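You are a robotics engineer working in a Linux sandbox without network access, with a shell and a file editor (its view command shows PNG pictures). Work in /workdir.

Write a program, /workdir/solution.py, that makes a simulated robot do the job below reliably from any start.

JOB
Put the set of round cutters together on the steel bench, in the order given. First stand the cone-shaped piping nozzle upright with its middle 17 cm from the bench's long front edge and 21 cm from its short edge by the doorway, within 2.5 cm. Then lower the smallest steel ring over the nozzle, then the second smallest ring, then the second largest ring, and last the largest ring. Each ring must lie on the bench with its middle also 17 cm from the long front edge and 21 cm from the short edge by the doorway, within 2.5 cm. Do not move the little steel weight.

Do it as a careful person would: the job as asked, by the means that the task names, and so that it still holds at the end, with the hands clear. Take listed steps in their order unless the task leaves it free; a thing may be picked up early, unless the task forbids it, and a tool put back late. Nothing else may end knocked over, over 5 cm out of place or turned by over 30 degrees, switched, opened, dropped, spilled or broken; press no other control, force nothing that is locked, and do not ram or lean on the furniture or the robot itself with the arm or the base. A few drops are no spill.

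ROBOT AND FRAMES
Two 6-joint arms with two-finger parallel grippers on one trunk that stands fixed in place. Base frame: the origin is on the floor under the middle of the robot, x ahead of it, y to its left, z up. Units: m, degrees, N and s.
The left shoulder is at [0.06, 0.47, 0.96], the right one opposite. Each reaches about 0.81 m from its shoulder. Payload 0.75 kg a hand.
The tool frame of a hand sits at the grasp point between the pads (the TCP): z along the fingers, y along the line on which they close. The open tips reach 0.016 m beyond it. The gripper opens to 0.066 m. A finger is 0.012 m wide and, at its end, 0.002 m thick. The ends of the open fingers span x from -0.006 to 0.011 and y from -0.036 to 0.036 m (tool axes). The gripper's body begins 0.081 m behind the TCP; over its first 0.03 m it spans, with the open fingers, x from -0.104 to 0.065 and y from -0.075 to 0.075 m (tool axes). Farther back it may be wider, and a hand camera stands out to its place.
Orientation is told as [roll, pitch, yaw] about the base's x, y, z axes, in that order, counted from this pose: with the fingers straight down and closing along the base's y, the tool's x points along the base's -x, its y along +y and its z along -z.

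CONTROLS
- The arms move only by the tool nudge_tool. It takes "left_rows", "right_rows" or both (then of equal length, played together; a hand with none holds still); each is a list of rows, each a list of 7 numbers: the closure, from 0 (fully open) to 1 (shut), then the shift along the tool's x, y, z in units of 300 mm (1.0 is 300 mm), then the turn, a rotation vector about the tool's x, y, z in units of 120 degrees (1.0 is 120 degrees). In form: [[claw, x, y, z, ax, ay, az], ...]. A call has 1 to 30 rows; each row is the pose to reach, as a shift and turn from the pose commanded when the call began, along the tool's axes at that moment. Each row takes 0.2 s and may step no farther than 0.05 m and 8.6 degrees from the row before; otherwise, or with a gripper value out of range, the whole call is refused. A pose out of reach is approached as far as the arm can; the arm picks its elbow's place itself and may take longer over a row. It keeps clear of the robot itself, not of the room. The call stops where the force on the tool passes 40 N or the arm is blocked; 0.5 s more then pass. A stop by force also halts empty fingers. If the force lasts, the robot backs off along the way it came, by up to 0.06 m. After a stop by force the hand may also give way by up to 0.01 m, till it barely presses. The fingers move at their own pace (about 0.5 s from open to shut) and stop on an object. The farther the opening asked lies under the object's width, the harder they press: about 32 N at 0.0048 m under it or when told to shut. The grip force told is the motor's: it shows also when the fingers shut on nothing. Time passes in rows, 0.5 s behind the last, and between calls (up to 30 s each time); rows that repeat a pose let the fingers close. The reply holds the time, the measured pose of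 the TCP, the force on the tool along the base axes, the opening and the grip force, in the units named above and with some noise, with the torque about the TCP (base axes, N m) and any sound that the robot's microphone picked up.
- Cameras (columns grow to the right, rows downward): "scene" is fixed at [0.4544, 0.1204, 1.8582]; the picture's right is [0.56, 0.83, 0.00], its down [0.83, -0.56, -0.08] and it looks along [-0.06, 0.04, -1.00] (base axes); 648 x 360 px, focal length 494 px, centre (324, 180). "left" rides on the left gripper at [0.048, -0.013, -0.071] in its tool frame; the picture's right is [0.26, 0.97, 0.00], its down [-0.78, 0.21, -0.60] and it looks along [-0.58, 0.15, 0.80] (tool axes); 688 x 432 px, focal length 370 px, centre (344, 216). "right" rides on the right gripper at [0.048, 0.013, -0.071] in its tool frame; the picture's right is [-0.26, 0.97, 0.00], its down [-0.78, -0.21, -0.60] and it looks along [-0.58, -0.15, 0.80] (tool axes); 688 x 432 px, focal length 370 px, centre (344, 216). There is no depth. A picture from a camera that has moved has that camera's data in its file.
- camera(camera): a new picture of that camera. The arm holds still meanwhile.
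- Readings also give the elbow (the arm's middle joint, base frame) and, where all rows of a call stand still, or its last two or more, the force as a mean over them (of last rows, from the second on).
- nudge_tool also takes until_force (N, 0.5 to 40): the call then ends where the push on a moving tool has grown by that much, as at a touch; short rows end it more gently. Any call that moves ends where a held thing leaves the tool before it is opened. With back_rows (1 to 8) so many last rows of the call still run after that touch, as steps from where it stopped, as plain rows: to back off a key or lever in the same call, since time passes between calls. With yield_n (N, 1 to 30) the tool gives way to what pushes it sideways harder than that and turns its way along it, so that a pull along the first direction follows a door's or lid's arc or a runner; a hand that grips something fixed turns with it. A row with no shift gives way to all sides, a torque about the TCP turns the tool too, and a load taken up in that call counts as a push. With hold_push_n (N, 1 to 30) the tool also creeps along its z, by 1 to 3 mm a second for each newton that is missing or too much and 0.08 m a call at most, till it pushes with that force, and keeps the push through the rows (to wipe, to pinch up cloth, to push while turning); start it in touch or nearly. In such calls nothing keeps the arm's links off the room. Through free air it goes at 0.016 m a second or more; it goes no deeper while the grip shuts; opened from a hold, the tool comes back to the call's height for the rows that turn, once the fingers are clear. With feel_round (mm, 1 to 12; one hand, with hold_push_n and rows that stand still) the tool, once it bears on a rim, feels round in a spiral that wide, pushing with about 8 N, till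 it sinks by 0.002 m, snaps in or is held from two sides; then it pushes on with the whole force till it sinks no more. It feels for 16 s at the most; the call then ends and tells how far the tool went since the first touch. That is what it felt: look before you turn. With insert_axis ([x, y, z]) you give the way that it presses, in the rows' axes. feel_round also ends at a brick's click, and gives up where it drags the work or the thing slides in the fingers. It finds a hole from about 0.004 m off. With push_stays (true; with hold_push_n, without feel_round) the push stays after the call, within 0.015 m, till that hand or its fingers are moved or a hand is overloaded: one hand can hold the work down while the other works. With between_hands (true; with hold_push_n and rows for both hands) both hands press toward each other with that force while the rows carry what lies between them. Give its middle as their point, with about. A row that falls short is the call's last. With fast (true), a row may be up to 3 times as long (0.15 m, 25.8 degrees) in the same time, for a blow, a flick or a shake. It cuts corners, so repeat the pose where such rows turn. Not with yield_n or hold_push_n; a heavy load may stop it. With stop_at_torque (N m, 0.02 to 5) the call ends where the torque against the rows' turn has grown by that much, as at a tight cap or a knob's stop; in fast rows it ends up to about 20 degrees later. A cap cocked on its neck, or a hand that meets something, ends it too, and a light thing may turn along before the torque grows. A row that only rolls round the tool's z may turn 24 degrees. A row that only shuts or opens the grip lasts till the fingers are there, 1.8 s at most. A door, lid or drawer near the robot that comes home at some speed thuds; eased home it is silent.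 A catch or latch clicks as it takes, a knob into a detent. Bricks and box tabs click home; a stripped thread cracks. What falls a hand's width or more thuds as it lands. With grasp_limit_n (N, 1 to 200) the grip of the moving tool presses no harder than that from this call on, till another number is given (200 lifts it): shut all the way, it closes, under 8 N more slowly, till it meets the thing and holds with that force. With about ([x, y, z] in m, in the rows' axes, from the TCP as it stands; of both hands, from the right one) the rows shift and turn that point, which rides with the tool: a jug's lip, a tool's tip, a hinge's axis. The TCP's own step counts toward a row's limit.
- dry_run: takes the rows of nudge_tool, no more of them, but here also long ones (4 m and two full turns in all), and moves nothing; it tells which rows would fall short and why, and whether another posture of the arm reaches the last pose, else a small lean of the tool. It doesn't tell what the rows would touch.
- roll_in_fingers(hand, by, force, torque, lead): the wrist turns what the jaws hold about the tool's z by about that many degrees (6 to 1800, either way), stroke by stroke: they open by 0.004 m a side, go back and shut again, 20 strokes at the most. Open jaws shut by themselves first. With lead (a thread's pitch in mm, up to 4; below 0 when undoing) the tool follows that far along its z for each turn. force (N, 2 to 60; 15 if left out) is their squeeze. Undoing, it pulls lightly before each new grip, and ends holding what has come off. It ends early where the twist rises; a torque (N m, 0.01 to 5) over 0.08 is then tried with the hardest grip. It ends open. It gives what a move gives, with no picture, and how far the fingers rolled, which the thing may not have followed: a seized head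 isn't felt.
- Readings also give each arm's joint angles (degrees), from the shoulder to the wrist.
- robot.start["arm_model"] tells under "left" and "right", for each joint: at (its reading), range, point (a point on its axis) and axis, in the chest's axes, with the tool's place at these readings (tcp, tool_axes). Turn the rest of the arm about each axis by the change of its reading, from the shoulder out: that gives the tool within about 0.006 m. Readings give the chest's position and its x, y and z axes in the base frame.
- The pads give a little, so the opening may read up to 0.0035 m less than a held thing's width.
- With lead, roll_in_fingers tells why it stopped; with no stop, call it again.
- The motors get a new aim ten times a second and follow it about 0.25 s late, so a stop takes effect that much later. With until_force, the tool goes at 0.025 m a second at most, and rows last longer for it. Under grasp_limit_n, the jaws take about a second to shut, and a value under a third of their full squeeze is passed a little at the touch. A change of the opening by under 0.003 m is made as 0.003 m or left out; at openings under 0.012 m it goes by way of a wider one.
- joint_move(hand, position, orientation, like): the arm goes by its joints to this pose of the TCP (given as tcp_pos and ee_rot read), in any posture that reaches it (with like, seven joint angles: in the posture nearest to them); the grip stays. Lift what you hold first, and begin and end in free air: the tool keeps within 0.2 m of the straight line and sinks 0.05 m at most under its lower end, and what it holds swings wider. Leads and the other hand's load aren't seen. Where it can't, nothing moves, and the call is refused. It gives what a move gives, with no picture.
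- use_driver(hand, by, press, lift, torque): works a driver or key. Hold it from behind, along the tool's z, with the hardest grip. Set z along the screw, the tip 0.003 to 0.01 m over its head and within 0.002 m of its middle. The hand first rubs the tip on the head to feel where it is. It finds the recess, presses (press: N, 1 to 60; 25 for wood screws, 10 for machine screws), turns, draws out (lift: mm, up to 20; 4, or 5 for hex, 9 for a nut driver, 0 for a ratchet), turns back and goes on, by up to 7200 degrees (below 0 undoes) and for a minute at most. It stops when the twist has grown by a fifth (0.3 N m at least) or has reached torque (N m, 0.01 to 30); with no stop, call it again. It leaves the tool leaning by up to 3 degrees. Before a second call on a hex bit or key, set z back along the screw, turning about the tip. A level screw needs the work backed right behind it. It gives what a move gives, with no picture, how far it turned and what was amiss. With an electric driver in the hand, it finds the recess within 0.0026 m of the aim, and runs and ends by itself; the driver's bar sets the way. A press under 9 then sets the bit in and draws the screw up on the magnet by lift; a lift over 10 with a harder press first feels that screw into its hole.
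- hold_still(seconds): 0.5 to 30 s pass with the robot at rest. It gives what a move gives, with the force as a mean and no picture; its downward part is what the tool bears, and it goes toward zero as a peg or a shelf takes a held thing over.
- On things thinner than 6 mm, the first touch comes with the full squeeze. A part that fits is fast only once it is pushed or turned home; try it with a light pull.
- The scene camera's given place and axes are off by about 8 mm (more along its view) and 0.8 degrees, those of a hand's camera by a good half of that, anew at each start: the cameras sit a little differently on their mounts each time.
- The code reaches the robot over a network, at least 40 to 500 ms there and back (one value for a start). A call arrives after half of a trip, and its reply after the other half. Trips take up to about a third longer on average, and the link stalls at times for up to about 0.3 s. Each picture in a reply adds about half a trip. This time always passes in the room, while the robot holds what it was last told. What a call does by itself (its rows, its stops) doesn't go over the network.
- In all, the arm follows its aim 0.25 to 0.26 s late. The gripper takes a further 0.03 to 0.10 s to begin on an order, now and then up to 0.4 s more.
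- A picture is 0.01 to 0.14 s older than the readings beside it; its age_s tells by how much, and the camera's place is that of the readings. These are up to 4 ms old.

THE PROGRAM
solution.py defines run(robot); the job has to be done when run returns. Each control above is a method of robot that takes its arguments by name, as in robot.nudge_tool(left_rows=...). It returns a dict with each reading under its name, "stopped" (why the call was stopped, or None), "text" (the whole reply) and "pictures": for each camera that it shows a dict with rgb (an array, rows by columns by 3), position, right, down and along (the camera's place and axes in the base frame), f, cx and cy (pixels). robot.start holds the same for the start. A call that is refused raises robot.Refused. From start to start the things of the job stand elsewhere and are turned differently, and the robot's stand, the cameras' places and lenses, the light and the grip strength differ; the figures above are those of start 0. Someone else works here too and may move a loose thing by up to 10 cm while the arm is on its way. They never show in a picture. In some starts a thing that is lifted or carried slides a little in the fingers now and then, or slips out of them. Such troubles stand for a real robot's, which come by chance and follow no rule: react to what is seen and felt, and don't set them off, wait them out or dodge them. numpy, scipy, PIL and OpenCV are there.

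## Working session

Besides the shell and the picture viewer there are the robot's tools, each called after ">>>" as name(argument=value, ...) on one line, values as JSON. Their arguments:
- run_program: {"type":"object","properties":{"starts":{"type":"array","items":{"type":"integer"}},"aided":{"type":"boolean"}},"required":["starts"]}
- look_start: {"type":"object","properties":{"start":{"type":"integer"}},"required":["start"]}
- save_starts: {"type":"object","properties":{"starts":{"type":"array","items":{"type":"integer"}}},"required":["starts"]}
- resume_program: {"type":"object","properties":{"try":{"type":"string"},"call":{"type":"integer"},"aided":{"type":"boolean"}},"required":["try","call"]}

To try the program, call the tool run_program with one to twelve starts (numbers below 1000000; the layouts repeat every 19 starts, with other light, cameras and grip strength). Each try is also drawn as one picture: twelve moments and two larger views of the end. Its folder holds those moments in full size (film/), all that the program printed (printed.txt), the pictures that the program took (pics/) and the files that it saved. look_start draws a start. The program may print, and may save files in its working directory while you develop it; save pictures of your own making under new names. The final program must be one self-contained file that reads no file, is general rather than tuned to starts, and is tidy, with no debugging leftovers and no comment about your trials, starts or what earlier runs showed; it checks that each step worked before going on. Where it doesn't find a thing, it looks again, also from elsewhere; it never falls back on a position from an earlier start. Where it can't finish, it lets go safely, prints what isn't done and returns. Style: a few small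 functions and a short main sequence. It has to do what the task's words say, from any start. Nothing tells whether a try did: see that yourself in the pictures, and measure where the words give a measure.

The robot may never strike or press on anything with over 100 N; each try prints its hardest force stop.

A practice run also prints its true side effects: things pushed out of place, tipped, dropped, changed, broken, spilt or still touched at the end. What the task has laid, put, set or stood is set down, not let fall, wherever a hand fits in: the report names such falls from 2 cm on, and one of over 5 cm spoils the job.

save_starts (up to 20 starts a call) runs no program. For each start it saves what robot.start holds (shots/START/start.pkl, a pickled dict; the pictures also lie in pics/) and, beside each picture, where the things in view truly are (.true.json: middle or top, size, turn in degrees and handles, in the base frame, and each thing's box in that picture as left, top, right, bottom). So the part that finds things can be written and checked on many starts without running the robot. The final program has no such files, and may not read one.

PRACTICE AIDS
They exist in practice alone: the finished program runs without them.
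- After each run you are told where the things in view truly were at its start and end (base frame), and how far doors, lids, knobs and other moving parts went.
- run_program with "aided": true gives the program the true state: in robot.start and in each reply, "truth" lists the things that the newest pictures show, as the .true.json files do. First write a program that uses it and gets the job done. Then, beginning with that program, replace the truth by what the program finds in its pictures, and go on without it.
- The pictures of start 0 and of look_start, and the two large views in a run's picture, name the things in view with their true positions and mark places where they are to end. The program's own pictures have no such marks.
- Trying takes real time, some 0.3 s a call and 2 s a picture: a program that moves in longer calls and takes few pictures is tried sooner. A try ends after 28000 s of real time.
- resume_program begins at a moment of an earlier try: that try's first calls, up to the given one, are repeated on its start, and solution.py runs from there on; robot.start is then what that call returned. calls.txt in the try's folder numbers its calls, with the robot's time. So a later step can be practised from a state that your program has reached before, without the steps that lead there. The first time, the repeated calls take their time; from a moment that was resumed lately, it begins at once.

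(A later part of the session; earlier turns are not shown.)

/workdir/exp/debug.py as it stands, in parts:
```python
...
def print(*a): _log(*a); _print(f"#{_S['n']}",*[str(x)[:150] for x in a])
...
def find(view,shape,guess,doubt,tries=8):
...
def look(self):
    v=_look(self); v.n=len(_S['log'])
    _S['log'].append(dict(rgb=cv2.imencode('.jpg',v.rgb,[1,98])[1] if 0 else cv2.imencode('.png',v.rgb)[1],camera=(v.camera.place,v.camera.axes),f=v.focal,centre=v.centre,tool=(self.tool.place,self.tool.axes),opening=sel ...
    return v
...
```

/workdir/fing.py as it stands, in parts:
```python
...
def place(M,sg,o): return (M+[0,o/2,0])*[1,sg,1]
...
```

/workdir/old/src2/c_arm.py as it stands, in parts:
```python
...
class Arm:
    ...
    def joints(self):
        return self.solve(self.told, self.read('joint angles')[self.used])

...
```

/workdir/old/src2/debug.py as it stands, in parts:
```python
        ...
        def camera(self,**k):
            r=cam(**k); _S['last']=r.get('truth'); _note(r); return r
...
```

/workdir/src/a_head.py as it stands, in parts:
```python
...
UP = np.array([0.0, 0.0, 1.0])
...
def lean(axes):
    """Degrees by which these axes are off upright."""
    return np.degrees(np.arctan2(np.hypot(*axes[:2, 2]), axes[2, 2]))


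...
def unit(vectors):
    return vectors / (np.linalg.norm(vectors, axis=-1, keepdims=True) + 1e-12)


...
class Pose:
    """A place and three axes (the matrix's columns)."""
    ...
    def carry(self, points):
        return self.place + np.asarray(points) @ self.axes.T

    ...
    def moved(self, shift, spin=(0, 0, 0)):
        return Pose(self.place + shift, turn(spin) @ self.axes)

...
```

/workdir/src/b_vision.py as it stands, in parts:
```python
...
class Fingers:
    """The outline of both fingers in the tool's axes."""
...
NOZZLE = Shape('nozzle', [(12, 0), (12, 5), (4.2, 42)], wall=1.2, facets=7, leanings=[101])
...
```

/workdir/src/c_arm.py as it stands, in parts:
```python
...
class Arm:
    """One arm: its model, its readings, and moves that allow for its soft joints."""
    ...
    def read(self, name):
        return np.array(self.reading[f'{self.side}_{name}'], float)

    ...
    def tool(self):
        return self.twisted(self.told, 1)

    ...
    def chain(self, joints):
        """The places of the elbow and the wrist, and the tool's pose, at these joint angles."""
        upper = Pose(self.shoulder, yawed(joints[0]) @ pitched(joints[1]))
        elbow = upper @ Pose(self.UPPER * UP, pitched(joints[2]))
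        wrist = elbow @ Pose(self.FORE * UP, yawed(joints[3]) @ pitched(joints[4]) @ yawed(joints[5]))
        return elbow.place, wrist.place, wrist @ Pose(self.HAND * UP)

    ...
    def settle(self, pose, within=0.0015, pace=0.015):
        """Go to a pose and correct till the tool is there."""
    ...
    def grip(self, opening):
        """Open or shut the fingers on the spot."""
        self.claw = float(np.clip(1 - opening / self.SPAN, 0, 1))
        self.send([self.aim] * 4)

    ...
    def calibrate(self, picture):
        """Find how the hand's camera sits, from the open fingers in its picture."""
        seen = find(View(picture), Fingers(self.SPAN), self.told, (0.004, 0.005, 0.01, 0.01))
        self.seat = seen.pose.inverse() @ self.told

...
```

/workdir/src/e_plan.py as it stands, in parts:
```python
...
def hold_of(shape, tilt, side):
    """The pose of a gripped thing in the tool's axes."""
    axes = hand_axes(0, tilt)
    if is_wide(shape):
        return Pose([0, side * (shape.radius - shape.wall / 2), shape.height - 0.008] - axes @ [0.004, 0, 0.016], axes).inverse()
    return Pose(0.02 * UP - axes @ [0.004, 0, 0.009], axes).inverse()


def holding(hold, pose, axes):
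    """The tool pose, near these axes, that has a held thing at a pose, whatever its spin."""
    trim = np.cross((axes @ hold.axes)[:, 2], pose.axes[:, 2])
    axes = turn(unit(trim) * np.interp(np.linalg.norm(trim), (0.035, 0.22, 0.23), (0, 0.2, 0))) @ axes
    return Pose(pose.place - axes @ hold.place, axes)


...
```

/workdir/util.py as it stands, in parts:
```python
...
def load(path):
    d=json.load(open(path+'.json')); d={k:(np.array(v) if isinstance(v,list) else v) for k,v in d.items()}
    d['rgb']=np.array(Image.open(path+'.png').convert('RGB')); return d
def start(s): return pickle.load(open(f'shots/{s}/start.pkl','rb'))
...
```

```bash
cd /workdir && cat exp/debug.py; cat vw.py; ls runs/021_start11; ls; ls -d try* tries* 2>/dev/null | tail
```

```text
# ---- development only
import pickle, time, sys
np.set_printoptions(precision=1,suppress=True,linewidth=200)
_S=dict(joints=[],n=0,log=[],scene=[],t=time.time(),truth={},f=None)
_find,_send,_move,_look,_run,_survey,_plan=find,Arm.send,Arm.move,Arm.look,run,Job.survey,plan_move
_print=print
def _log(*a): _print(*a,file=_S['f'],flush=True)
def print(*a): _log(*a); _print(f"#{_S['n']}",*[str(x)[:150] for x in a])
def _nm(s): return getattr(s,'name',None) or 'Nest'+'+'.join(x.name[:2] for x,_ in getattr(s,'parts',[]))
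def _by(k):
    f=sys._getframe(k)
    while f.f_code.co_name in('sight','sighting','<genexpr>','<listcomp>','settle','travel','views_of'): f=f.f_back
    return f.f_code.co_name
def _key(o): return 'r%d'%round(max(o['size'][:2])*1000) if o['name']=='pastry ring' else o['name']
def _err(a,pa,b,pb):
    T={_key(o):o for o in _S.get('last') or []}; A,B=T.get('r'+a.name[:2]),T.get('r'+b.name[:2])
    if not(A and B): return ''
    t=(np.array(A['centre'])-B['centre'])*1000
    return 'TRUE %s ERR %s tilt %.0f'%(t-[0,0,30],(a.middle(pa)-b.middle(pb))*1000-t,A['tilt'])
def find(view,shape,guess,doubt,tries=8):
    r=_find(view,shape,guess,doubt,tries)
    if hasattr(view,'n'):
        g=guess.gap_to(r.pose); by=_by(2)
        if by[:4]!='seek' or r.score>.25: _log(f'   pic{view.n} {_nm(shape)} sup {r.support:.2f} share {r.share:.2f} d',g[:3]*1000,np.degrees(g[3:]),'lean %.0f'%lean(r.pose.axes),by)
        P=lambda p:(p.place,p.axes)
        _S['log'][view.n]['fits'].append(dict(shape=[(_nm(s),P(a)) for s,a in shape.parts] if isinstance(shape,Nest) else _nm(shape),guess=P(guess),doubt=doubt,pose=P(r.pose),support=r.support,share=r.share,score=r.score,screens=[(_nm(s),P(a)) for s,a in view.screens],by=by))
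        if by=='follow_nest':
            h=view.screens[-1][1]; o=shape.parts[0][0] if isinstance(shape,Nest) else shape; _log('      foot',(h.place-r.pose.carry(UP*o.height))*1000,'askew %.1f'%lean(r.pose.axes.T@h.axes),_err(view.screens[-1][0],h,o,r.pose))
    return r
def _note(reading):
    for o in reading.get('truth') or []:
        _S['truth']['r%d'%round(max(o['size'][:2])*1000) if o['name']=='pastry ring' else o['name']]=o
def look(self):
    v=_look(self); v.n=len(_S['log'])
    _S['log'].append(dict(rgb=cv2.imencode('.jpg',v.rgb,[1,98])[1] if 0 else cv2.imencode('.png',v.rgb)[1],camera=(v.camera.place,v.camera.axes),f=v.focal,centre=v.centre,tool=(self.tool.place,self.tool.axes),opening=self.opening,side=self.side,fits=[],truth=_S.get('last'),call=_S['n']))
    return v
def send(self,aims):
    try: _send(self,aims)
    except Trouble: _log('   STOP in',_by(3),self.reading['stopped'],self.read('wrist_force')); raise
    _note(self.reading)
def move(self,*poses,**k):
    q0=self.posture(self.told); o0=self.posture(self.aim)
    _move(self,*poses,**k); q=self.posture(self.told)
    _S['joints'].append(dict(side=self.side,q0=q0,o0=o0,q=q,o=self.posture(self.aim),w=self.posture(self.twisted(poses[-1],-1)),n=len(poses),by=sys._getframe(1).f_code.co_name,reach=apart(poses[-1].place,self.shoulder),claw=self.claw,F=self.read('wrist_force')))
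    g=poses[-1].gap_to(self.tool); R=yawed(self.heading(poses[-1].place))
    _log(f" #{_S['n']} {self.side[0]} {_by(2)} z{(poses[-1].place[2]-BENCH_Z)*1000:.0f} err",g[:3]@R*1000,'%.1f'%np.degrees(np.linalg.norm(g[3:])),'F',(self.read('wrist_force')@R).round().astype(int),'o%.1f'%(self.opening*1000))
def _surv(self):
    s=_survey(self); _S['job']=self
    _log('SURVEY goal',s.goal[:2]*1000,'nest off',(s.nest-s.goal)[:2]*1000,{r.name[:2]:(p[:2]*1000).round().astype(int).tolist() for r,p in s.rings.items()},[(p[:2]*1000).round().astype(int).tolist() for p in s.small],'t',int(time.time()-_S['t']),'call',_S['n'])
    return s
def plan_move(*a,**k):
    p=_plan(*a,**k)
    print('PLAN %s %s %+.0f/%d s%.1f%s'%(p.shape.name[:6],p.arm.side[0],p.tilt,p.side,p.strain,'' if p.nests else ' ASIDE')+(' lean %.0f>%.0f'%(lean(p.start.axes),lean(p.end.axes)) if lean(p.start.axes)>1 else ''))
    _log('   ',p.start.place*1000,p.end.place[:2]*1000,'offset',p.arm.offset*1000,'twist',np.degrees(p.arm.twist)); return p
_thread=Carry.thread
def thread(self,rim,found):
    r=_thread(self,rim,found); print('THREAD',self.shape.name[:2],r,(self.pose.place-rim.place)*1000); return r
Carry.thread=thread
Arm.send,Arm.move,Arm.look,Job.survey=send,move,look,_surv
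def run(robot):
    _S['f']=open('log.txt','w'); robot0=robot
    class R:
        def __getattr__(self,k):
            a=getattr(robot0,k)
            if k not in('nudge_tool','camera','joint_move','hold_still'): return a
            def call(**kw):
                _S['n']+=1; r=a(**kw)
                if k=='camera':
                    _S['last']=r.get('truth'); _note(r)
                    if kw['camera']=='scene': _S['scene'].append(r['pictures']['scene'])
                if k=='joint_move': _log('   joint_move',kw['hand'],r['stopped'],r[kw['hand']+'_joint angles'])
                return r
            return call
    try: _run(R())
    finally:
        pickle.dump(_S['log'],open('data.pkl','wb')); pickle.dump(_S['joints'],open('joints.pkl','wb'));  print('real',int(time.time()-_S['t']),'pics',len(_S['log']))
import sys,glob,pickle
from util import *
exec(''.join(open(f).read() for f in sorted(glob.glob('src/[a-f]_*.py'))))
SH={s.name:s for s in ORDER+[WEIGHT,BOWL]}
def shp(x): return SH[x] if isinstance(x,str) else Nest([(SH[n],Pose(*p)) for n,p in x])
def view_of(d):
    pl,ax=d['camera']; v=View(dict(position=pl,right=ax[:,0],down=ax[:,1],along=ax[:,2],f=d['f'],cx=d['centre'][0]+.5,cy=d['centre'][1]+.5,rgb=cv2.imdecode(d['rgb'],1)))
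    for f in Fingers(d['opening']).bodies(): v.block(Pose(*d['tool']).carry(f),4)
    return v
def overlay(d,v=None,fits=None):
    v=v or view_of(d); im=v.rgb.copy()
    for k,f in enumerate(fits or d['fits']):
        v.screens=[(SH[n],Pose(*p)) for n,p in f['screens']]
        pts,px,n,w,vis=v.trace(shp(f['shape']),Pose(*f['pose']))
        for p,q in zip(px,vis): cv2.circle(im,tuple(int(x) for x in p+.5),1,[(0,255,0),(0,255,255),(255,255,0),(255,0,255),(255,255,255)][k%5] if q else (255,0,0),-1)
    return im
def log(run): return pickle.load(open(glob.glob(f'runs/*{run}/data.pkl')[-1],'rb'))
if __name__=='__main__':
    L=log(sys.argv[1]); ims=[]
    for a in sys.argv[2:]:
        d=L[int(a.rstrip('r'))]; im=view_of(d).rgb.copy() if a.endswith('r') else overlay(d); cv2.putText(im,a,(5,20),0,.7,(255,255,0),2); ims.append(im)
    while len(ims)%2: ims.append(ims[0]*0)
    save('pics/a.png',np.vstack([np.hstack(ims[i:i+2]) for i in range(0,len(ims),2)]))
calls.txt
data.pkl
film
film.png
joints.pkl
log.txt
pics
printed.txt
solution.py
__pycache__
exp
fing.py
fing2.py
fing3.py
kin.py
lib0.py
m1.py
m2.py
mk.sh
offs.py
old
park.py
pics
runs
shots
solution.py
src
start0
tf.py
th.py
th2.py
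tj.py
tk.py
tk2.py
tl.py
tn.py
tn2.py
tp.py
tp2.py
tprof.py
tq.py
tr.py
tr2.py
truth.txt
ts.py
ts2.out
ts2.py
tv.py
tvis.py
ty.py
util.py
vw.py
vz.py
```

```bash
cd /workdir && export OMP_NUM_THREADS=1 && cat runs/021_start11/calls.txt | head -30; cat runs/021_start11/printed.txt | head -30; ls runs/021_start11/pics runs/021_start11/film; python vw.py 021_start11 0 1 1r 2r
```

```text
1 2.2 s joint_move
2 4.9 s joint_move
3 5.2 s camera
4 24.3 s nudge_tool
5 24.6 s camera
6 27.4 s nudge_tool
7 30.6 s nudge_tool
8 32.2 s nudge_tool
9 32.5 s camera
10 34.6 s nudge_tool
11 36.8 s nudge_tool
12 39.0 s nudge_tool
13 41.0 s nudge_tool
14 43.6 s nudge_tool
15 47.8 s nudge_tool
16 48.1 s camera
17 57.5 s nudge_tool
18 57.7 s camera
19 66.1 s nudge_tool
20 66.4 s camera
21 74.9 s nudge_tool
22 75.1 s camera
23 80.1 s camera
24 89.8 s nudge_tool
25 90.1 s camera
26 98.3 s nudge_tool
27 98.6 s camera
28 107.5 s nudge_tool
29 107.7 s camera
30 120.9 s nudge_tool
#3 PLAN nozzle l +25/0 s0.9
#14 Trouble: the fingers did not get the nozzle
#16 PLAN nozzle l +35/0 s1.5
#20 Trouble: the nozzle is not where it seemed to be
#22 Trouble: the nozzle is out of reach
#23 PLAN nozzle l +40/0 s2.1
#27 Trouble: the nozzle is not where it seemed to be
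#29 PLAN nozzle r +60/0 s31.4
#33 Trouble: the nozzle is not where it seemed to be
#35 Trouble: the nozzle is out of reach
#36 Trouble: the nozzle is out of reach
#37 PLAN nozzle l +35/0 s1.5
#39 PLAN nozzle l +35/0 s13.9
#52 Trouble: the fingers did not get the nozzle
#53 Not done. Not seen in place: nozzle, 44 mm ring, 54 mm ring, 64 mm ring, 74 mm ring.
#53 real 694 pics 12
runs/021_start11/film:
00_0s.png
01_24s.png
02_44s.png
03_57s.png
04_75s.png
05_90s.png
06_107s.png
07_131s.png
08_141s.png
09_151s.png
10_177s.png
11_196s.png

runs/021_start11/pics:
000_left.json
000_left.png
000_right.json
000_right.png
000_scene.json
000_scene.png
003_scene.json
003_scene.png
006_left.json
006_left.png
011_left.json
011_left.png
020_scene.json
020_scene.png
023_left.json
023_left.png
026_left.json
026_left.png
029_scene.json
029_scene.png
030_scene.json
030_scene.png
033_left.json
033_left.png
036_left.json
036_left.png
039_scene.json
039_scene.png
042_right.json
042_right.png
045_right.json
045_right.png
048_scene.json
048_scene.png
049_scene.json
049_scene.png
050_scene.json
050_scene.png
053_left.json
053_left.png
055_left.json
055_left.png
058_left.json
058_left.png
063_left.json
063_left.png
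```

View /workdir/pics/a.png

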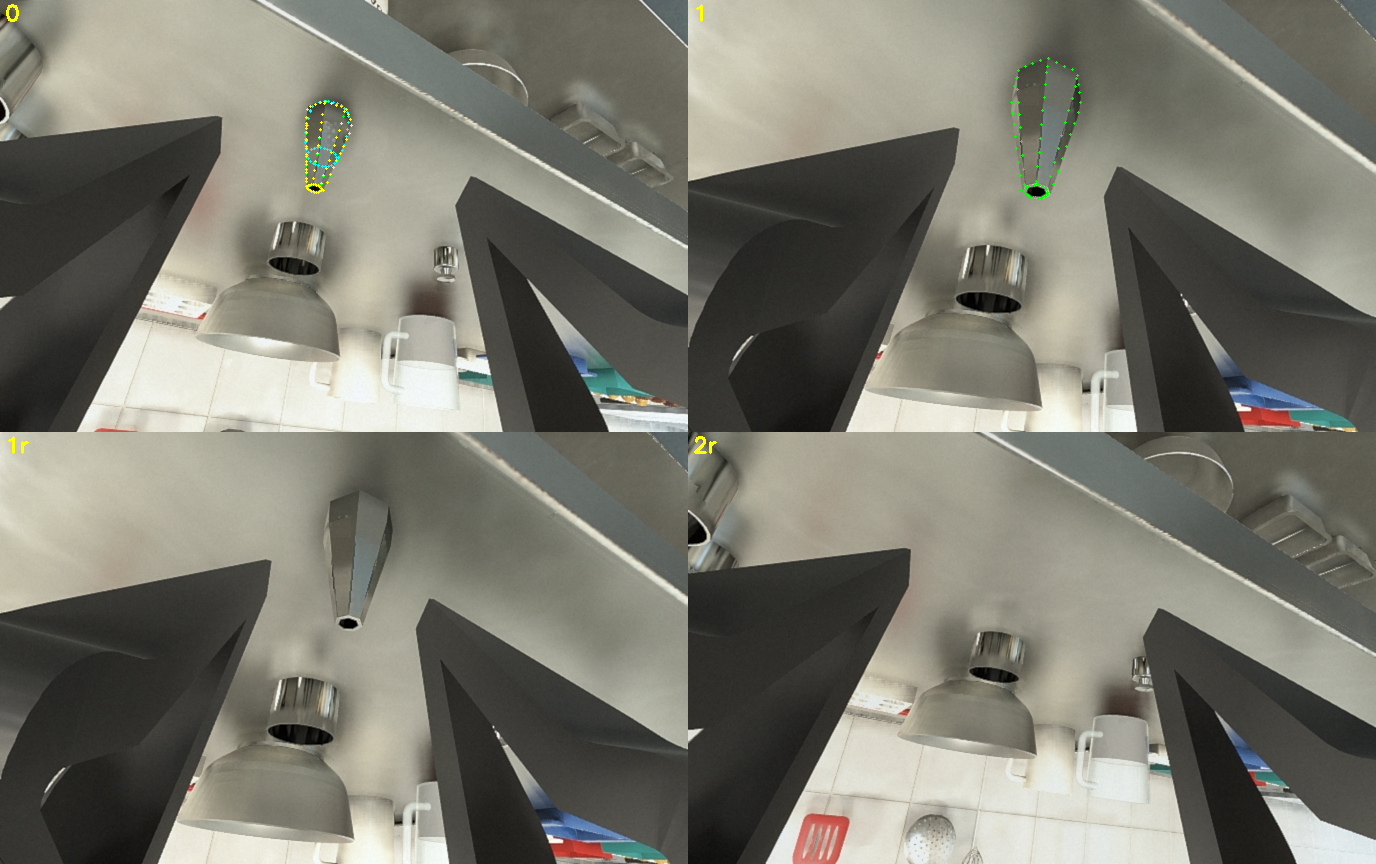

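View /workdir/runs/021_start11/film.png

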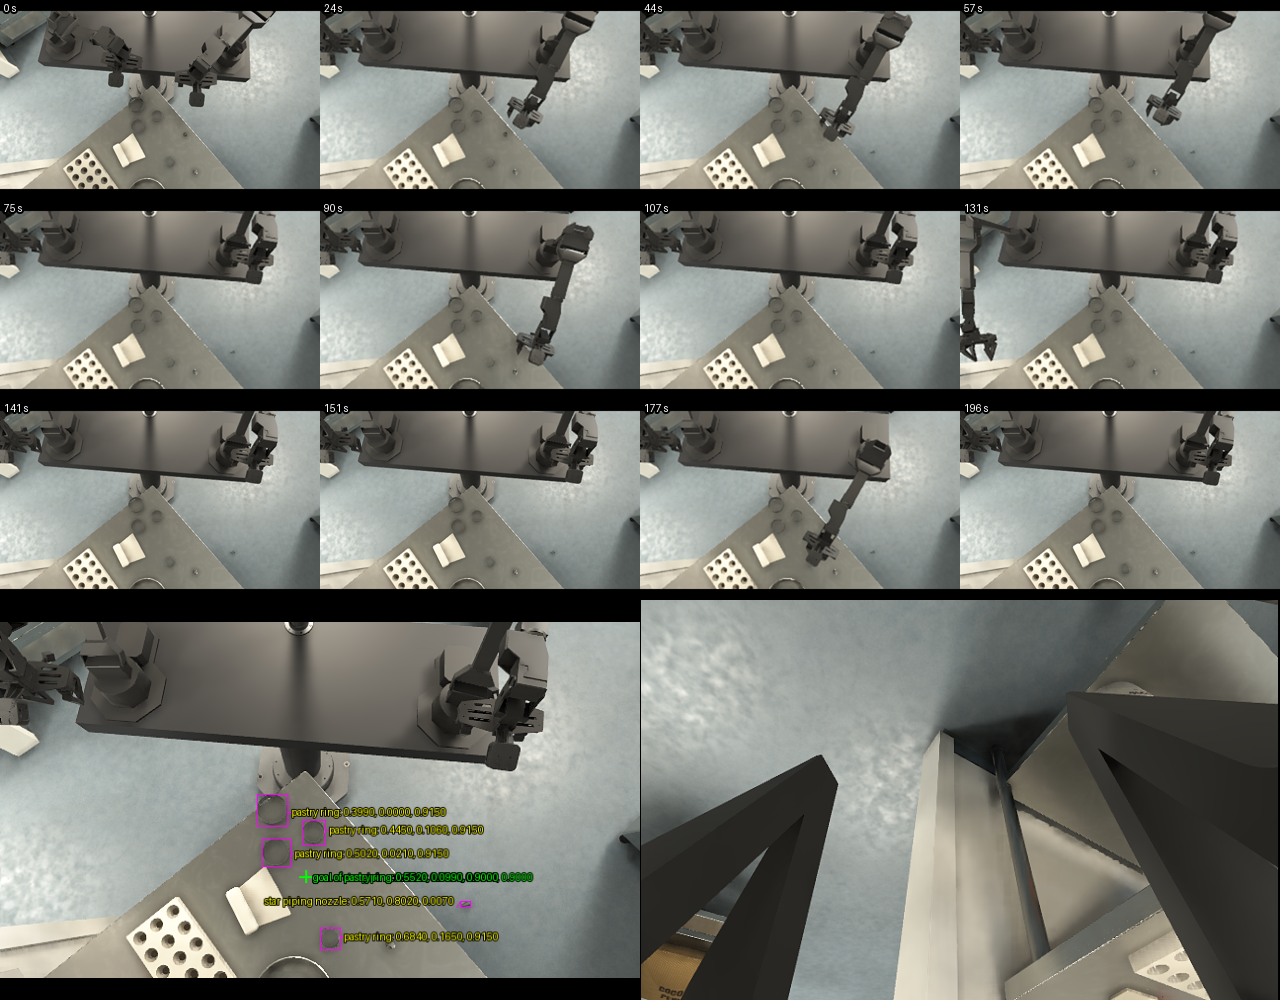

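```bash
cd /workdir && cat mk.sh; ls exp; cat runs/021_start11/pics/011_left.json | head -50; python - <<'E'
import pickle,numpy as np
L=pickle.load(open('runs/021_start11/data.pkl','rb'))
for k in (0,1,2):
    print(k,L[k]['call'],L[k]['tool'],[ (o['name'],o['centre'],o.get('tilt')) for o in L[k]['truth'] if 'nozzle' in o['name']])
    print([ (f['shape'],f['pose'][0]) for f in L[k]['fits']][:3])
E
```

```text
#!/bin/sh
cd /workdir
if [ "$1" = final ]; then cat src/[a-g]_*.py > solution.py; else cat src/[a-g]_*.py exp/debug.py $1 > solution.py; fi
python -m py_compile solution.py && python -c "import runpy; runpy.run_path('solution.py')" && echo built
debug.py
grasp.py
hyst.py
noz.pkl
park.py
stress.py
{"position": [0.4426, 0.279, 1.0015], "right": [0.2761, 0.9584, -0.0717], "down": [0.5272, -0.0886, 0.8452], "along": [0.8037, -0.2711, -0.5298], "f": 370.3, "cx": 344.0, "cy": 216.0, "age_s": 0.022}0 5 (array([0.4625, 0.2883, 0.9858]), array([[-0.78360321,  0.49870983,  0.37047876],
       [ 0.45241353,  0.86676325, -0.20986536],
       [-0.42577929,  0.00315844, -0.90482154]])) [('star piping nozzle', [0.52, 0.252, 0.921], 0)]
[('nozzle', array([0.51990935, 0.25336802, 0.89508424])), ('weight', array([0.52085485, 0.2529128 , 0.89270267])), ('nozzle', array([0.52023978, 0.25320467, 0.89473694]))]
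1 9 (array([0.5104, 0.2556, 0.9534]), array([[-7.88995125e-01,  4.99291941e-01,  3.58042247e-01],
       [ 4.54448127e-01,  8.66433694e-01, -2.06808010e-01],
       [-4.13477439e-01, -4.58882649e-04, -9.10514248e-01]])) [('star piping nozzle', [0.52, 0.252, 0.921], 0)]
[('nozzle', array([0.52217528, 0.25127854, 0.89726332]))]
2 18 (array([0.4574, 0.2818, 0.9807]), array([[-0.71842935,  0.49389645,  0.48982197],
       [ 0.40543646,  0.86951122, -0.28208422],
       [-0.56522609, -0.0040659 , -0.82492602]])) [('star piping nozzle', [0.571, 0.802, 0.007], 100)]
[('nozzle', array([0.55699105, 0.23290698, 0.92133856])), ('nozzle', array([0.64486413, 0.18085429, 0.89878461])), ('nozzle', array([0.59372158, 0.20673962, 0.93273066]))]
```

View /workdir/runs/021_start11/film/02_44s.png

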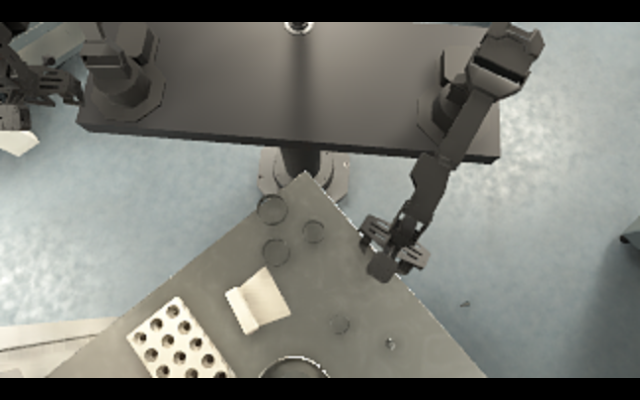

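```bash
cd /workdir && cp solution.py old/sol_dev_021.py && cat > solution.py <<'E'
import numpy as np
def tr(r): return [(o['centre'],o.get('tilt')) for o in r.get('truth') or [] if 'nozzle' in o['name']]
def run(robot):
    print(robot.start['text'][:600])
    r=robot.camera(camera='left'); print(tr(r))
    r=robot.nudge_tool(left_rows=[[1,0,0,0,0,0,0]]*4); print(r['text'][:700]); print(tr(r))
    r=robot.camera(camera='left'); print(tr(r))
    r=robot.hold_still(seconds=1); print(r['text'][:700])
    r=robot.camera(camera='scene'); print(tr(r))
E
```

```text
(no output)
```

>>> resume_program(try="021_start11", call=10, aided=true)

```text
start 11: the program ran to its end; ended at 40 s after 5 calls; force stops 0; side effects: nozzle tipped; nozzle on the floor; nozzle was dropped, not set down; picture: runs/022_start11/film.png
truly, at the start (base frame, m): star piping nozzle middle [0.52, 0.252, 0.921], turned 101.0 degrees; pastry ring middle [0.652, 0.185, 0.915], turned -91.0 degrees; pastry ring middle [0.445, 0.106, 0.915], turned -128.0 degrees; pastry ring middle [0.502, 0.021, 0.915], turned -45.0 degrees; pastry ring middle [0.399, 0.0, 0.915], turned 142.0 degrees; bench scraper middle [0.62, -0.011, 0.911], turned -55.0 degrees; test weight middle [0.686, 0.304, 0.913], turned -45.0 degrees
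truly, at the end (base frame, m): pastry ring middle [0.652, 0.185, 0.915], turned -91.0 degrees; pastry ring middle [0.445, 0.106, 0.915], turned -128.0 degrees; pastry ring middle [0.502, 0.021, 0.915], turned -45.0 degrees; pastry ring middle [0.399, 0.0, 0.915], turned 142.0 degrees; test weight middle [0.686, 0.304, 0.913], turned -45.0 degrees; bench scraper middle [0.62, -0.011, 0.911], turned -55.0 degrees; mixing bowl middle [0.806, 0.099, 0.938], turned -135.0 degrees; chocolate jug middle [0.932, 0.257, 0.955], turned 36.0 degrees
clock: 34.6
left_tcp_pos: [0.5227, 0.2516, 0.9275]
left_ee_rot: [1.4, -22.2, -30.5]
left_wrist_force: [-10.6, 4.4, 0.4]
left_mean force: [-9.67, 3.67, 1.94]
left_wrist_torque: [0.31, 0.38, -0.02]
left_opening: 0.0422
left_grasp_force: 0.1
left_joint angles: [25.0, 19.7, 0.0, 91.9, 0.9, 46.2, -5.8]
left_elbow: [0.2021, 0.404, 1.2219]
right_tcp_pos: [0.2407, -0.4509, 1.0868]
right_ee_rot: [0.0, 1.2, 5.9]
right_wrist_force: [3.2, 0.5, 2.3]
right_mean force: [3.53, 0.99, 0.9]
right_wrist_torque: [0.02, 0.05, -0.03]
right_opening: 0.066
right_grasp_force: 0.1
right_joint angles: [6.0, -32.6, 0.0, 1
[([0.52, 0.252, 0.921], 0)]
clock: 37.2
left_tcp_pos: [0.5245, 0.2511, 0.9282]
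left_ee_rot: [1.4, -22.7, -30.5]
left_wrist_force: [-2.0, -0.2, 4.2]
left_mean force: [-3.71, 1.5, 3.76]
left_wrist_torque: [0.18, 0.42, -0.02]
left_opening: 0.0
left_grasp_force: 22.7
left_joint angles: [24.9, 19.7, 0.0, 91.8, 1.1, 45.8, -6.0]
left_elbow: [0.2031, 0.4041, 1.2219]
right_tcp_pos: [0.2406, -0.4509, 1.0869]
right_ee_rot: [0.0, 1.2, 5.9]
right_wrist_force: [3.4, 1.1, 0.6]
right_mean force: [3.3, 0.69, 1.06]
right_wrist_torque: [-0.01, 0.03, -0.02]
right_opening: 0.066
right_grasp_force: 0.0
right_joint angles: [6.0, -32.6, 0.0, 114.7, 0.0, 99.1, 0.1]
right_elbow: [-0.0511, -0.482, 1.2452]
left joints allow a turn about the tool'
[([0.332, 0.504, 0.014], 88)]
[([0.346, 0.472, 0.008], 100)]
clock: 39.4
left_tcp_pos: [0.5245, 0.2512, 0.9278]
left_ee_rot: [1.4, -22.7, -30.5]
left_wrist_force: [-1.7, 1.5, 3.4]
left_mean force: [-1.93, 0.53, 3.91]
left_wrist_torque: [0.14, 0.36, -0.01]
left_opening: 0.0
left_grasp_force: 22.5
left_joint angles: [24.9, 19.7, 0.0, 91.8, 1.1, 45.7, -6.0]
left_elbow: [0.2031, 0.4041, 1.2219]
right_tcp_pos: [0.2406, -0.4509, 1.0869]
right_ee_rot: [0.0, 1.1, 5.9]
right_wrist_force: [3.3, 0.3, 0.4]
right_mean force: [2.97, 0.53, 0.63]
right_wrist_torque: [0.0, 0.06, -0.02]
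right_opening: 0.066
right_grasp_force: 0.1
right_joint angles: [6.0, -32.6, 0.0, 114.7, 0.0, 99.1, 0.1]
right_elbow: [-0.0511, -0.482, 1.2452]
chest position: [0.0001, 0.0001, 0.96]
ch
[]
```

```bash
cd /workdir && ls runs/022_start11/pics; python - <<'E'
import cv2,glob
f=sorted(glob.glob('runs/022_start11/pics/*left.png')); print(f)
E
```

```text
015_left.json
015_left.png
018_left.json
018_left.png
020_scene.json
020_scene.png
['runs/022_start11/pics/015_left.png', 'runs/022_start11/pics/018_left.png']
```

View /workdir/runs/022_start11/pics/015_left.png

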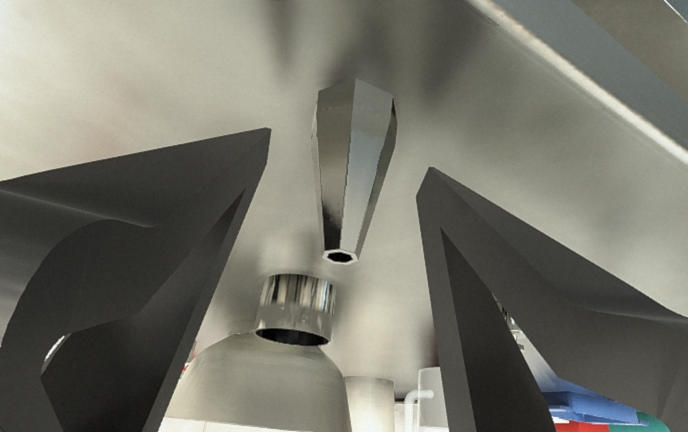

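```bash
cd /workdir && cat > exp/nozgrip.py <<'E'

import pickle
np.set_printoptions(precision=1,suppress=True,linewidth=200)
def tr(r): return [(np.array(o['centre'])*1000,o.get('tilt')) for o in r.get('truth') or [] if 'nozzle' in o['name']]
def run(robot):
    st=robot.start
    class R:
        start=dict(st,arm_model={'left':{'point':[None,SHOULDER]}})
        def __getattr__(s,k): return getattr(robot,k)
    arm=Arm(R(),'left'); arm.adrift=False; arm.claw=1-42/66
    arm.twist=np.radians([-1.5,-2.7,0]); arm.seat=Pose(*SEAT)
    arm.aim=arm.chain(np.array(AIM))[2]
    pose=Pose([0.52217528, 0.25127854, 0.89726332]); axes=arm.tool.axes
    fw=unit(axes[:,2]*[1,1,0])
    pose=find(arm.look(),NOZZLE,pose,(0.003,0.003,1.5,30)).pose
    hold=hold_of(NOZZLE,25,0)
    for limit,dz,df in TRIALS:
        want=holding(hold,pose,axes).moved(fw*df/1000+UP*dz/1000)
        arm.settle(want,within=0.001)
        pose=find(arm.look(),NOZZLE,pose,(0.003,0.003,1.5,30)).pose
        tip=arm.tool.carry(Fingers.TIP)-pose.place
        robot.nudge_tool(left_rows=[[arm.claw,0,0,0,0,0,0]],grasp_limit_n=limit)
        arm.grip(0); arm.grip(0); o=arm.opening; g=arm.read('grasp_force'); F=arm.read('wrist_force')
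        s=find(arm.look(),NOZZLE,pose,(0.004,0.003,5,30))
        print(limit,dz,df,'TIP fw %.1f up %.1f'%(tip@fw*1000,tip[2]*1000),'open %.1f grip %.0f'%(o*1000,g),'F',F,'moved fw %.1f'%((s.pose.place-pose.place)@fw*1000),'lean %.1f sup %.2f'%(lean(s.pose.axes.T@pose.axes),s.support))
        if o<0.01: print(tr(robot.camera(camera='scene'))); break
        arm.grip(0.042)
        pose=find(arm.look(),NOZZLE,pose,(0.004,0.003,1.5,30)).pose
E
export OMP_NUM_THREADS=1; python - <<'E'
import pickle,glob,numpy as np
exec(''.join(open(f).read() for f in sorted(glob.glob('src/[a-f]_*.py'))))
st=pickle.load(open('shots/11/start.pkl','rb'))
class R: start=st
a=Arm(R(),'left'); a.calibrate(st['pictures']['left'])
J=pickle.load(open('runs/021_start11/joints.pkl','rb'))
print([(j['by'],j['o']) for j in J[:5]])
open('exp/noz_head.py','w').write(f"\nSHOULDER={list(map(float,st['arm_model']['left']['point'][1]))}\nSEAT=(np.array({a.seat.place.tolist()}),np.array({a.seat.axes.tolist()}))\nAIM={J[3]['o'].tolist()}\n")
E
cat exp/noz_head.py
cat src/[a-f]_*.py exp/noz_head.py exp/nozgrip.py > solution.py; echo "TRIALS=[(200,0,d) for d in (-9,-7,-5,-3.5,-2,-1,0,1,2,3)]" >> solution.py; python -m py_compile solution.py
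```

```text
[('travel', array([-22.96139686,  13.70245287,  93.95614561,  -4.1996101 ,
        47.32998837,   9.33022115])), ('travel', array([-25.15475738,  24.72042837,  80.99302324,  -0.72101372,
        51.51278994,   5.52701922])), ('settle', array([-24.92600039,  26.82104391,  80.37569408,  -1.05508176,
        49.68152336,   5.94018887])), ('settle', array([-24.75400075,  30.42922425,  80.37569408,  -1.2618036 ,
        45.51935507,   6.32556906])), ('let_go', array([-24.48324901,  21.91113589,  81.30402434,  -1.2618036 ,
        51.80293862,   6.47061961]))]

SHOULDER=[0.06, 0.47, 0.0]
SEAT=(np.array([0.0020872875476254937, -0.0008075493135388245, 0.0002841914408955315]),np.array([[0.9999999998523399, -1.7110385556797088e-05, 1.5982584459271211e-06], [1.7110358452283627e-05, 0.9999999997098428, 1.6957260141253876e-05], [-1.5985485908358067e-06, -1.695723279198895e-05, 0.9999999998549481]]))
AIM=[-24.75400074682398, 30.429224248872558, 80.375694083872, -1.261803599047251, 45.51935507291355, 6.325569060965597]
```

>>> resume_program(try="021_start11", call=10, aided=true)

```text
start 11: the program ran to its end; ended at 153 s after 90 calls; force stops 0; side effects: nozzle tipped; nozzle on the floor; nozzle was dropped, not set down; picture: runs/023_start11/film.png
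truly, at the start (base frame, m): star piping nozzle middle [0.52, 0.252, 0.921], turned 101.0 degrees; pastry ring middle [0.652, 0.185, 0.915], turned -91.0 degrees; pastry ring middle [0.445, 0.106, 0.915], turned -128.0 degrees; pastry ring middle [0.502, 0.021, 0.915], turned -45.0 degrees; pastry ring middle [0.399, 0.0, 0.915], turned 142.0 degrees; bench scraper middle [0.62, -0.011, 0.911], turned -55.0 degrees; test weight middle [0.686, 0.304, 0.913], turned -45.0 degrees
truly, at the end (base frame, m): pastry ring middle [0.652, 0.185, 0.915], turned -91.0 degrees; pastry ring middle [0.445, 0.106, 0.915], turned -128.0 degrees; pastry ring middle [0.502, 0.021, 0.915], turned -45.0 degrees; pastry ring middle [0.399, 0.0, 0.915], turned 142.0 degrees; test weight middle [0.686, 0.304, 0.913], turned -45.0 degrees; bench scraper middle [0.62, -0.011, 0.911], turned -55.0 degrees; mixing bowl middle [0.806, 0.099, 0.938], turned -135.0 degrees; chocolate jug middle [0.932, 0.257, 0.955], turned 36.0 degrees
200 0 -9 TIP fw -8.9 up 11.8 open 16.3 grip 32 F [-6.5  1.9 -0.2] moved fw -0.0 lean 0.1 sup 0.78
200 0 -7 TIP fw -8.9 up 11.6 open 16.3 grip 32 F [-11.1   5.4  -0.1] moved fw 0.1 lean 0.6 sup 0.80
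200 0 -5 TIP fw -6.0 up 12.0 open 16.7 grip 32 F [-5.5  3.5  2.2] moved fw 0.6 lean 0.6 sup 0.77
200 0 -3.5 TIP fw -5.0 up 10.6 open 17.3 grip 33 F [-9.9  4.2  0.5] moved fw 0.4 lean 1.1 sup 0.80
200 0 -2 TIP fw -3.6 up 11.4 open 17.3 grip 32 F [-12.1   3.4   0.6] moved fw 0.8 lean 0.4 sup 0.81
200 0 -1 TIP fw -3.3 up 12.1 open 17.0 grip 32 F [-6.8  3.7 -0.1] moved fw 0.9 lean 0.4 sup 0.79
200 0 0 TIP fw -1.2 up 11.8 open 16.7 grip 32 F [-12.8   4.9  -1.1] moved fw -0.4 lean 0.3 sup 0.76
200 0 1 TIP fw 1.2 up 14.6 open 16.0 grip 32 F [10.5 -5.2  0.8] moved fw -0.1 lean 0.6 sup 0.73
200 0 2 TIP fw 0.6 up 11.3 open 16.7 grip 32 F [ 7.6 -2.6  0. ] moved fw 0.9 lean 0.2 sup 0.78
200 0 3 TIP fw 2.4 up 12.4 open 0.0 grip 25 F [-7.7  4.6  0.9] moved fw 3.0 lean 1.0 sup 0.03
[]
```

```bash
cd /workdir && sed -i "s/if o<0.01: print(tr(robot.camera(camera='scene'))); break/if o<0.01:\n            print(tr(robot.camera(camera='left')))\n            if s.support<.5: break/" exp/nozgrip.py && cat src/[a-f]_*.py exp/noz_head.py exp/nozgrip.py > solution.py; echo "TRIALS=[(5,0,d) for d in (0,1,2,3,4,5,6)]" >> solution.py; python -m py_compile solution.py
```

```text
(no output)
```

>>> resume_program(try="021_start11", call=10, aided=true)

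```text
start 11: the program ran to its end; ended at 129 s after 64 calls; force stops 0; side effects: none; picture: runs/024_start11/film.png
truly, at the start (base frame, m): star piping nozzle middle [0.52, 0.252, 0.921], turned 101.0 degrees; pastry ring middle [0.652, 0.185, 0.915], turned -91.0 degrees; pastry ring middle [0.445, 0.106, 0.915], turned -128.0 degrees; pastry ring middle [0.502, 0.021, 0.915], turned -45.0 degrees; pastry ring middle [0.399, 0.0, 0.915], turned 142.0 degrees; bench scraper middle [0.62, -0.011, 0.911], turned -55.0 degrees; test weight middle [0.686, 0.304, 0.913], turned -45.0 degrees
truly, at the end (base frame, m): star piping nozzle middle [0.517, 0.254, 0.921], turned 107.0 degrees; pastry ring middle [0.652, 0.185, 0.915], turned -91.0 degrees; pastry ring middle [0.445, 0.106, 0.915], turned -128.0 degrees; pastry ring middle [0.502, 0.021, 0.915], turned -45.0 degrees; pastry ring middle [0.399, 0.0, 0.915], turned 142.0 degrees; test weight middle [0.686, 0.304, 0.913], turned -45.0 degrees; bench scraper middle [0.62, -0.011, 0.911], turned -55.0 degrees; mixing bowl middle [0.806, 0.099, 0.938], turned -135.0 degrees; chocolate jug middle [0.932, 0.257, 0.955], turned 36.0 degrees
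5 0 0 TIP fw -1.5 up 12.0 open 18.4 grip 5 F [-9.9  3.7  0.9] moved fw 0.5 lean 0.5 sup 0.84
5 0 1 TIP fw -0.6 up 11.3 open 19.0 grip 5 F [-6.5  1.1 -0.2] moved fw 0.1 lean 0.8 sup 0.83
5 0 2 TIP fw 1.0 up 12.1 open 14.3 grip 7 F [-4.1  2.3  3.7] moved fw -2.4 lean 0.5 sup 0.81
5 0 3 TIP fw 2.0 up 10.8 open 19.0 grip 5 F [ 6.8 -4.8 -0.6] moved fw -1.3 lean 0.6 sup 0.82
5 0 4 TIP fw 3.3 up 12.2 open 16.7 grip 7 F [-5.3  2.8  1.7] moved fw 0.1 lean 0.4 sup 0.81
5 0 5 TIP fw 2.9 up 11.1 open 18.0 grip 4 F [-9.1  4.6  1.1] moved fw 0.4 lean 0.2 sup 0.83
5 0 6 TIP fw 3.8 up 8.9 open 17.0 grip 6 F [-5.5  4.2  1.9] moved fw -0.3 lean 0.2 sup 0.81
```

```bash
cd /workdir && cat src/[a-f]_*.py exp/noz_head.py exp/nozgrip.py > solution.py; echo "TRIALS=[(200,0,d) for d in (-8,-10,-11,-12,-13,-14,-15,-16)]" >> solution.py; python -m py_compile solution.py
```

```text
(no output)
```

>>> resume_program(try="021_start11", call=10, aided=true)

```text
start 11: the program ran to its end; ended at 70 s after 28 calls; force stops 0; side effects: none; picture: runs/025_start11/film.png
truly, at the start (base frame, m): star piping nozzle middle [0.52, 0.252, 0.921], turned 101.0 degrees; pastry ring middle [0.652, 0.185, 0.915], turned -91.0 degrees; pastry ring middle [0.445, 0.106, 0.915], turned -128.0 degrees; pastry ring middle [0.502, 0.021, 0.915], turned -45.0 degrees; pastry ring middle [0.399, 0.0, 0.915], turned 142.0 degrees; bench scraper middle [0.62, -0.011, 0.911], turned -55.0 degrees; test weight middle [0.686, 0.304, 0.913], turned -45.0 degrees
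truly, at the end (base frame, m): star piping nozzle middle [0.539, 0.238, 0.921], turned -178.0 degrees; pastry ring middle [0.652, 0.185, 0.915], turned -91.0 degrees; pastry ring middle [0.445, 0.106, 0.915], turned -128.0 degrees; pastry ring middle [0.502, 0.021, 0.915], turned -45.0 degrees; pastry ring middle [0.399, 0.0, 0.915], turned 142.0 degrees; test weight middle [0.686, 0.304, 0.913], turned -45.0 degrees; bench scraper middle [0.62, -0.011, 0.911], turned -55.0 degrees; mixing bowl middle [0.806, 0.099, 0.938], turned -135.0 degrees; chocolate jug middle [0.932, 0.257, 0.955], turned 36.0 degrees
200 0 -8 TIP fw -9.8 up 10.9 open 16.3 grip 32 F [-6.2  1.4  2.9] moved fw 0.6 lean 0.4 sup 0.79
200 0 -10 TIP fw -10.8 up 12.3 open 15.3 grip 33 F [ 6.9 -3.5  0.4] moved fw 0.4 lean 0.8 sup 0.81
200 0 -11 TIP fw -12.2 up 11.6 open 0.0 grip 25 F [ 4.5 -1.2 -3.7] moved fw 7.2 lean 4.9 sup 0.00
[(array([539., 238., 921.]), 0)]
```

```bash
cd /workdir && cat runs/021_start15/printed.txt; grep -n "wrist does not" -B45 -A22 runs/021_start15/log.txt | cut -c1-170
```

```text
#3 PLAN nozzle l +0/0 s0.0
#24 PLAN 44 mm  l -15/0 s0.5
#27 PLAN 44 mm  l -10/0 s0.2
#51 THREAD 44 True [ -0.1   0.2 -19.5]
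#63 PLAN 54 mm  l -10/0 s0.4
#89 THREAD 54 True [  0.5   0.7 -18.5]
#100 PLAN 64 mm  l -35/1 s2.3
#123 THREAD 64 False [ 1.8 -1.7 -2.4]
#132 Trouble: the left wrist does not turn that far
#134 PLAN 64 mm  l -25/-1 s2.9
#161 THREAD 64 True [ -0.4   0.  -19. ]
#169 PLAN 74 mm  l -25/1 s1.0
#196 THREAD 74 True [ -0.2  -0.8 -17.3]
#209 Done.
#209 real 1722 pics 43
129-SURVEY goal [465.2 259.8] nest off [2.8 2.2] {'64': [576, 168], '74': [516, 104]} [[386, 384], [506, 498]] t 856 call 100
130-PLAN 64 mm  l -35/1 s2.3
131-    [576. 168. 900.] [468. 262.] offset [ 8.  -0.8  2.4] twist [0.9 1.1 0. ]
132- #101 l inspect z108 err [-0.7  0.8 -4. ] 0.3 F [-4  1  3] o65.9
133-   pic20 64 mm ring sup 0.89 share 1.00 d [1.9 2.4 1.8] [-0.2 -0.5  0. ] lean 1 inspect
134- #103 l read_nest z110 err [-0.2 -0.1  1. ] 0.3 F [1 1 8] o65.9
135-   pic21 Nest54 sup 0.96 share 1.00 d [ 0.9  1.6 -0.3] [-0.5 -0.4 -0. ] lean 1 read_nest
136-   pic21 Nest44 sup 0.86 share 1.00 d [-0.2 -0.4  0.4] [0. 0. 0.] lean 1 read_nest
137-   pic21 nozzle sup 0.74 share 1.00 d [-0.9 -1.4 -0.2] [ 0.  -0.1 -8.5] lean 1 read_nest
138- #106 l take z74 err [-0.7  1.3  0.5] 0.3 F [0 1 5] o27.8
139- #107 l take z62 err [ 0.   0.2 -2.7] 0.2 F [-8  0  1] o27.8
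140-   pic22 64 mm ring sup 0.85 share 0.70 d [0.6 0.1 0.1] [ 0.3 -0.2  0. ] lean 0 take
141- #109 l take z37 err [-0.8 -0.6 -1.2] 0.2 F [-21  -2   0] o27.8
142- #111 l take z76 err [-0.1 -0.2 -2.4] 0.4 F [  0  -1 -10] o4.8
143- #112 l bring_over z92 err [-2.   0.3  2. ] 0.3 F [  0   1 -11] o4.8
144-   pic23 64 mm ring sup 0.76 share 0.56 d [-3.1  0.3  1.3] [-0.3 -2.4 -0. ] lean 3 check
145-   pic23 64 mm ring sup 0.75 share 0.56 d [-3.1  0.3  1.4] [-0.2 -2.4 -0. ] lean 3 check
146- #114 l bring_over z91 err [-0.2 -0.9  3. ] 0.4 F [18  0  0] o4.8
147-   pic24 64 mm ring sup 0.87 share 0.55 d [-0.2  0.4 -0.4] [-0.2 -0.2 -0. ] lean 3 check
148-   pic24 64 mm ring sup 0.87 share 0.54 d [-0.2  0.4 -0.4] [-0.2 -0.2 -0. ] lean 3 check
149-   pic24 Nest54+44+no sup 0.83 share 0.62 d [-0.2  0.1  0.8] [1.  0.2 0. ] lean 0 follow_nest
150-      foot [-0.5 -0.3 27.8] askew 2.5 TRUE [-2.  0. 28.] ERR [ 0.8 -0.3 -0.2] tilt 2
151-   pic24 Nest54 sup 0.94 share 0.56 d [-0.1 -0.2  0.2] [ 0. -0. -0.] lean 0 follow_nest
152-      foot [-0.3 -0.2 27.6] askew 2.5 TRUE [-2.  0. 28.] ERR [ 1.  -0.2 -0.4] tilt 2
153- #116 l sink z89 err [-1.1  1.  -1.7] 0.3 F [-7 -1  0] o4.8
154- #117 l sink z82 err [ 0.2 -0.3  1.2] 0.3 F [1 0 7] o4.8
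155- #118 l sink z78 err [-0.1 -1.8 -0.4] 0.3 F [1 0 7] o4.8
156- #119 l sink z74 err [-0.3  0.4  0.5] 0.3 F [ 2 -1  7] o4.8
157-   pic25 64 mm ring sup 0.81 share 0.56 d [ 0.7 -1.  -0.8] [-0.9 -1.4 -0. ] lean 4 check
158-   pic25 64 mm ring sup 0.82 share 0.56 d [ 0.4 -1.  -0.1] [-1.2 -1.5 -0. ] lean 4 check
159-   pic25 Nest54+44+no sup 0.81 share 0.66 d [ 0.2 -0.2 -0.3] [-0.1  0.  -0. ] lean 0 follow_nest
160-      foot [ 0.6 -0.1  7.9] askew 3.6 TRUE [-1.  0.  9.] ERR [ 0.6  0.1 -1.2] tilt 2
161-   pic25 Nest54 sup 0.88 share 0.56 d [-0.  -0.  -0.1] [ 0. -0. -0.] lean 0 follow_nest
162-      foot [ 0.6 -0.1  8. ] askew 3.6 TRUE [-1.  0.  9.] ERR [ 0.6  0.1 -1.1] tilt 2
163- #121 l sink z70 err [-1.6 -0.2 -1.8] 0.1 F [-13  -1  -3] o4.8
164- #122 l sink z63 err [ 1.1 -0.1  2.5] 0.5 F [ 0  0 10] o4.8
165- #123 l sink z60 err [ 1.8 -0.6  4.3] 1.0 F [ 2 -2 13] o4.8
166-THREAD 64 False [ 1.8 -1.7 -2.4]
167- #124 l put_away z57 err [-0.2  1.2 -1. ] 0.3 F [5 1 6] o4.8
168- #125 l sink z51 err [-0.3 -0.2 -0.3] 0.1 F [4 0 6] o4.8
169- #126 l sink z46 err [-0.2 -0.  -1.5] 0.1 F [-1 -1  5] o4.8
170- #127 l sink z39 err [-0.3  0.1  1. ] 0.1 F [4 1 6] o4.8
171- #128 l sink z35 err [0.4 0.3 0.7] 0.2 F [4 1 8] o4.8
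172- #129 l sink z31 err [1.7 0.4 4.8] 0.9 F [15  5 14] o4.8
173- #131 l let_go z78 err [-1.1  0.5 -2.1] 0.6 F [ 7  0 -8] o13.8
174:Trouble: the left wrist does not turn that far
175- #133 l park z190 err [-1.8 -0.1  1.5] 0.6 F [12 -1  6] o65.9
176-SURVEY goal [465.2 259.8] nest off [4.8 4.2] {'74': [516, 104], '64': [578, 172]} [[386, 386], [506, 498]] t 1141 call 134
177-PLAN 64 mm  l -25/-1 s2.9
178-    [578. 172. 900.] [470. 264.] offset [9.9 3.5 3.8] twist [0.8 1.6 0. ]
179- #136 l inspect z113 err [-1.  -1.7 -4.6] 0.8 F [-4 -1  4] o65.9
180-   pic26 64 mm ring sup 0.90 share 1.00 d [-2.9 -3.3 -1. ] [ 0.1  0.8 -0. ] lean 1 inspect
181- #138 l read_nest z112 err [-0.6 -0.9  1.4] 0.5 F [ 2 -2  7] o65.9
182-   pic27 Nest54 sup 0.90 share 1.00 d [-0.2 -0.  -0.4] [-0.1  0.1 -0. ] lean 0 read_nest
183-   pic27 Nest44 sup 0.89 share 1.00 d [-0.2 -1.1  0.6] [ 0. -0.  0.] lean 0 read_nest
184-   pic27 nozzle sup 0.74 share 1.00 d [-2.3 -0.7 -0.1] [-0.  -0.  -9.1] lean 0 read_nest
185- #141 l take z79 err [-1.9 -0.6 -1.9] 0.3 F [-12  -1   2] o28.2
186- #142 l take z65 err [-0.8  0.8 -2.3] 0.5 F [-17   0  -2] o28.2
187-   pic28 64 mm ring sup 0.85 share 0.80 d [-0.4 -0.3 -0.9] [-0.3  0.   0. ] lean 0 take
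188- #144 l take z37 err [-0.  -0.9 -0.9] 0.1 F [-21   0  -1] o28.2
189- #146 l take z76 err [ 0.1  0.2 -0.6] 0.2 F [ -1  -1 -11] o4.2
190- #147 l bring_over z93 err [-1.3 -0.4  0.8] 0.2 F [ -1  -1 -10] o4.2
191-   pic29 64 mm ring sup 0.80 share 0.56 d [-0.9  1.5  0.9] [-0.2 -0.1  0. ] lean 0 check
192-   pic29 64 mm ring sup 0.80 share 0.56 d [-0.9  1.5  0.9] [-0.2 -0.1  0. ] lean 0 check
193- #149 l bring_over z92 err [-0.8 -0.3  1.6] 0.3 F [18 -2  2] o4.2
194-   pic30 64 mm ring sup 0.85 share 0.57 d [0.  0.2 0. ] [-0.1  0.  -0. ] lean 1 check
195-   pic30 64 mm ring sup 0.84 share 0.55 d [0.  0.3 0.1] [-0.1 -0.  -0. ] lean 1 check
196-   pic30 Nest54+44+no sup 0.87 share 0.35 d [-0.   0.8  0.2] [-0.1  0.2 -0. ] lean 0 follow_nest
```

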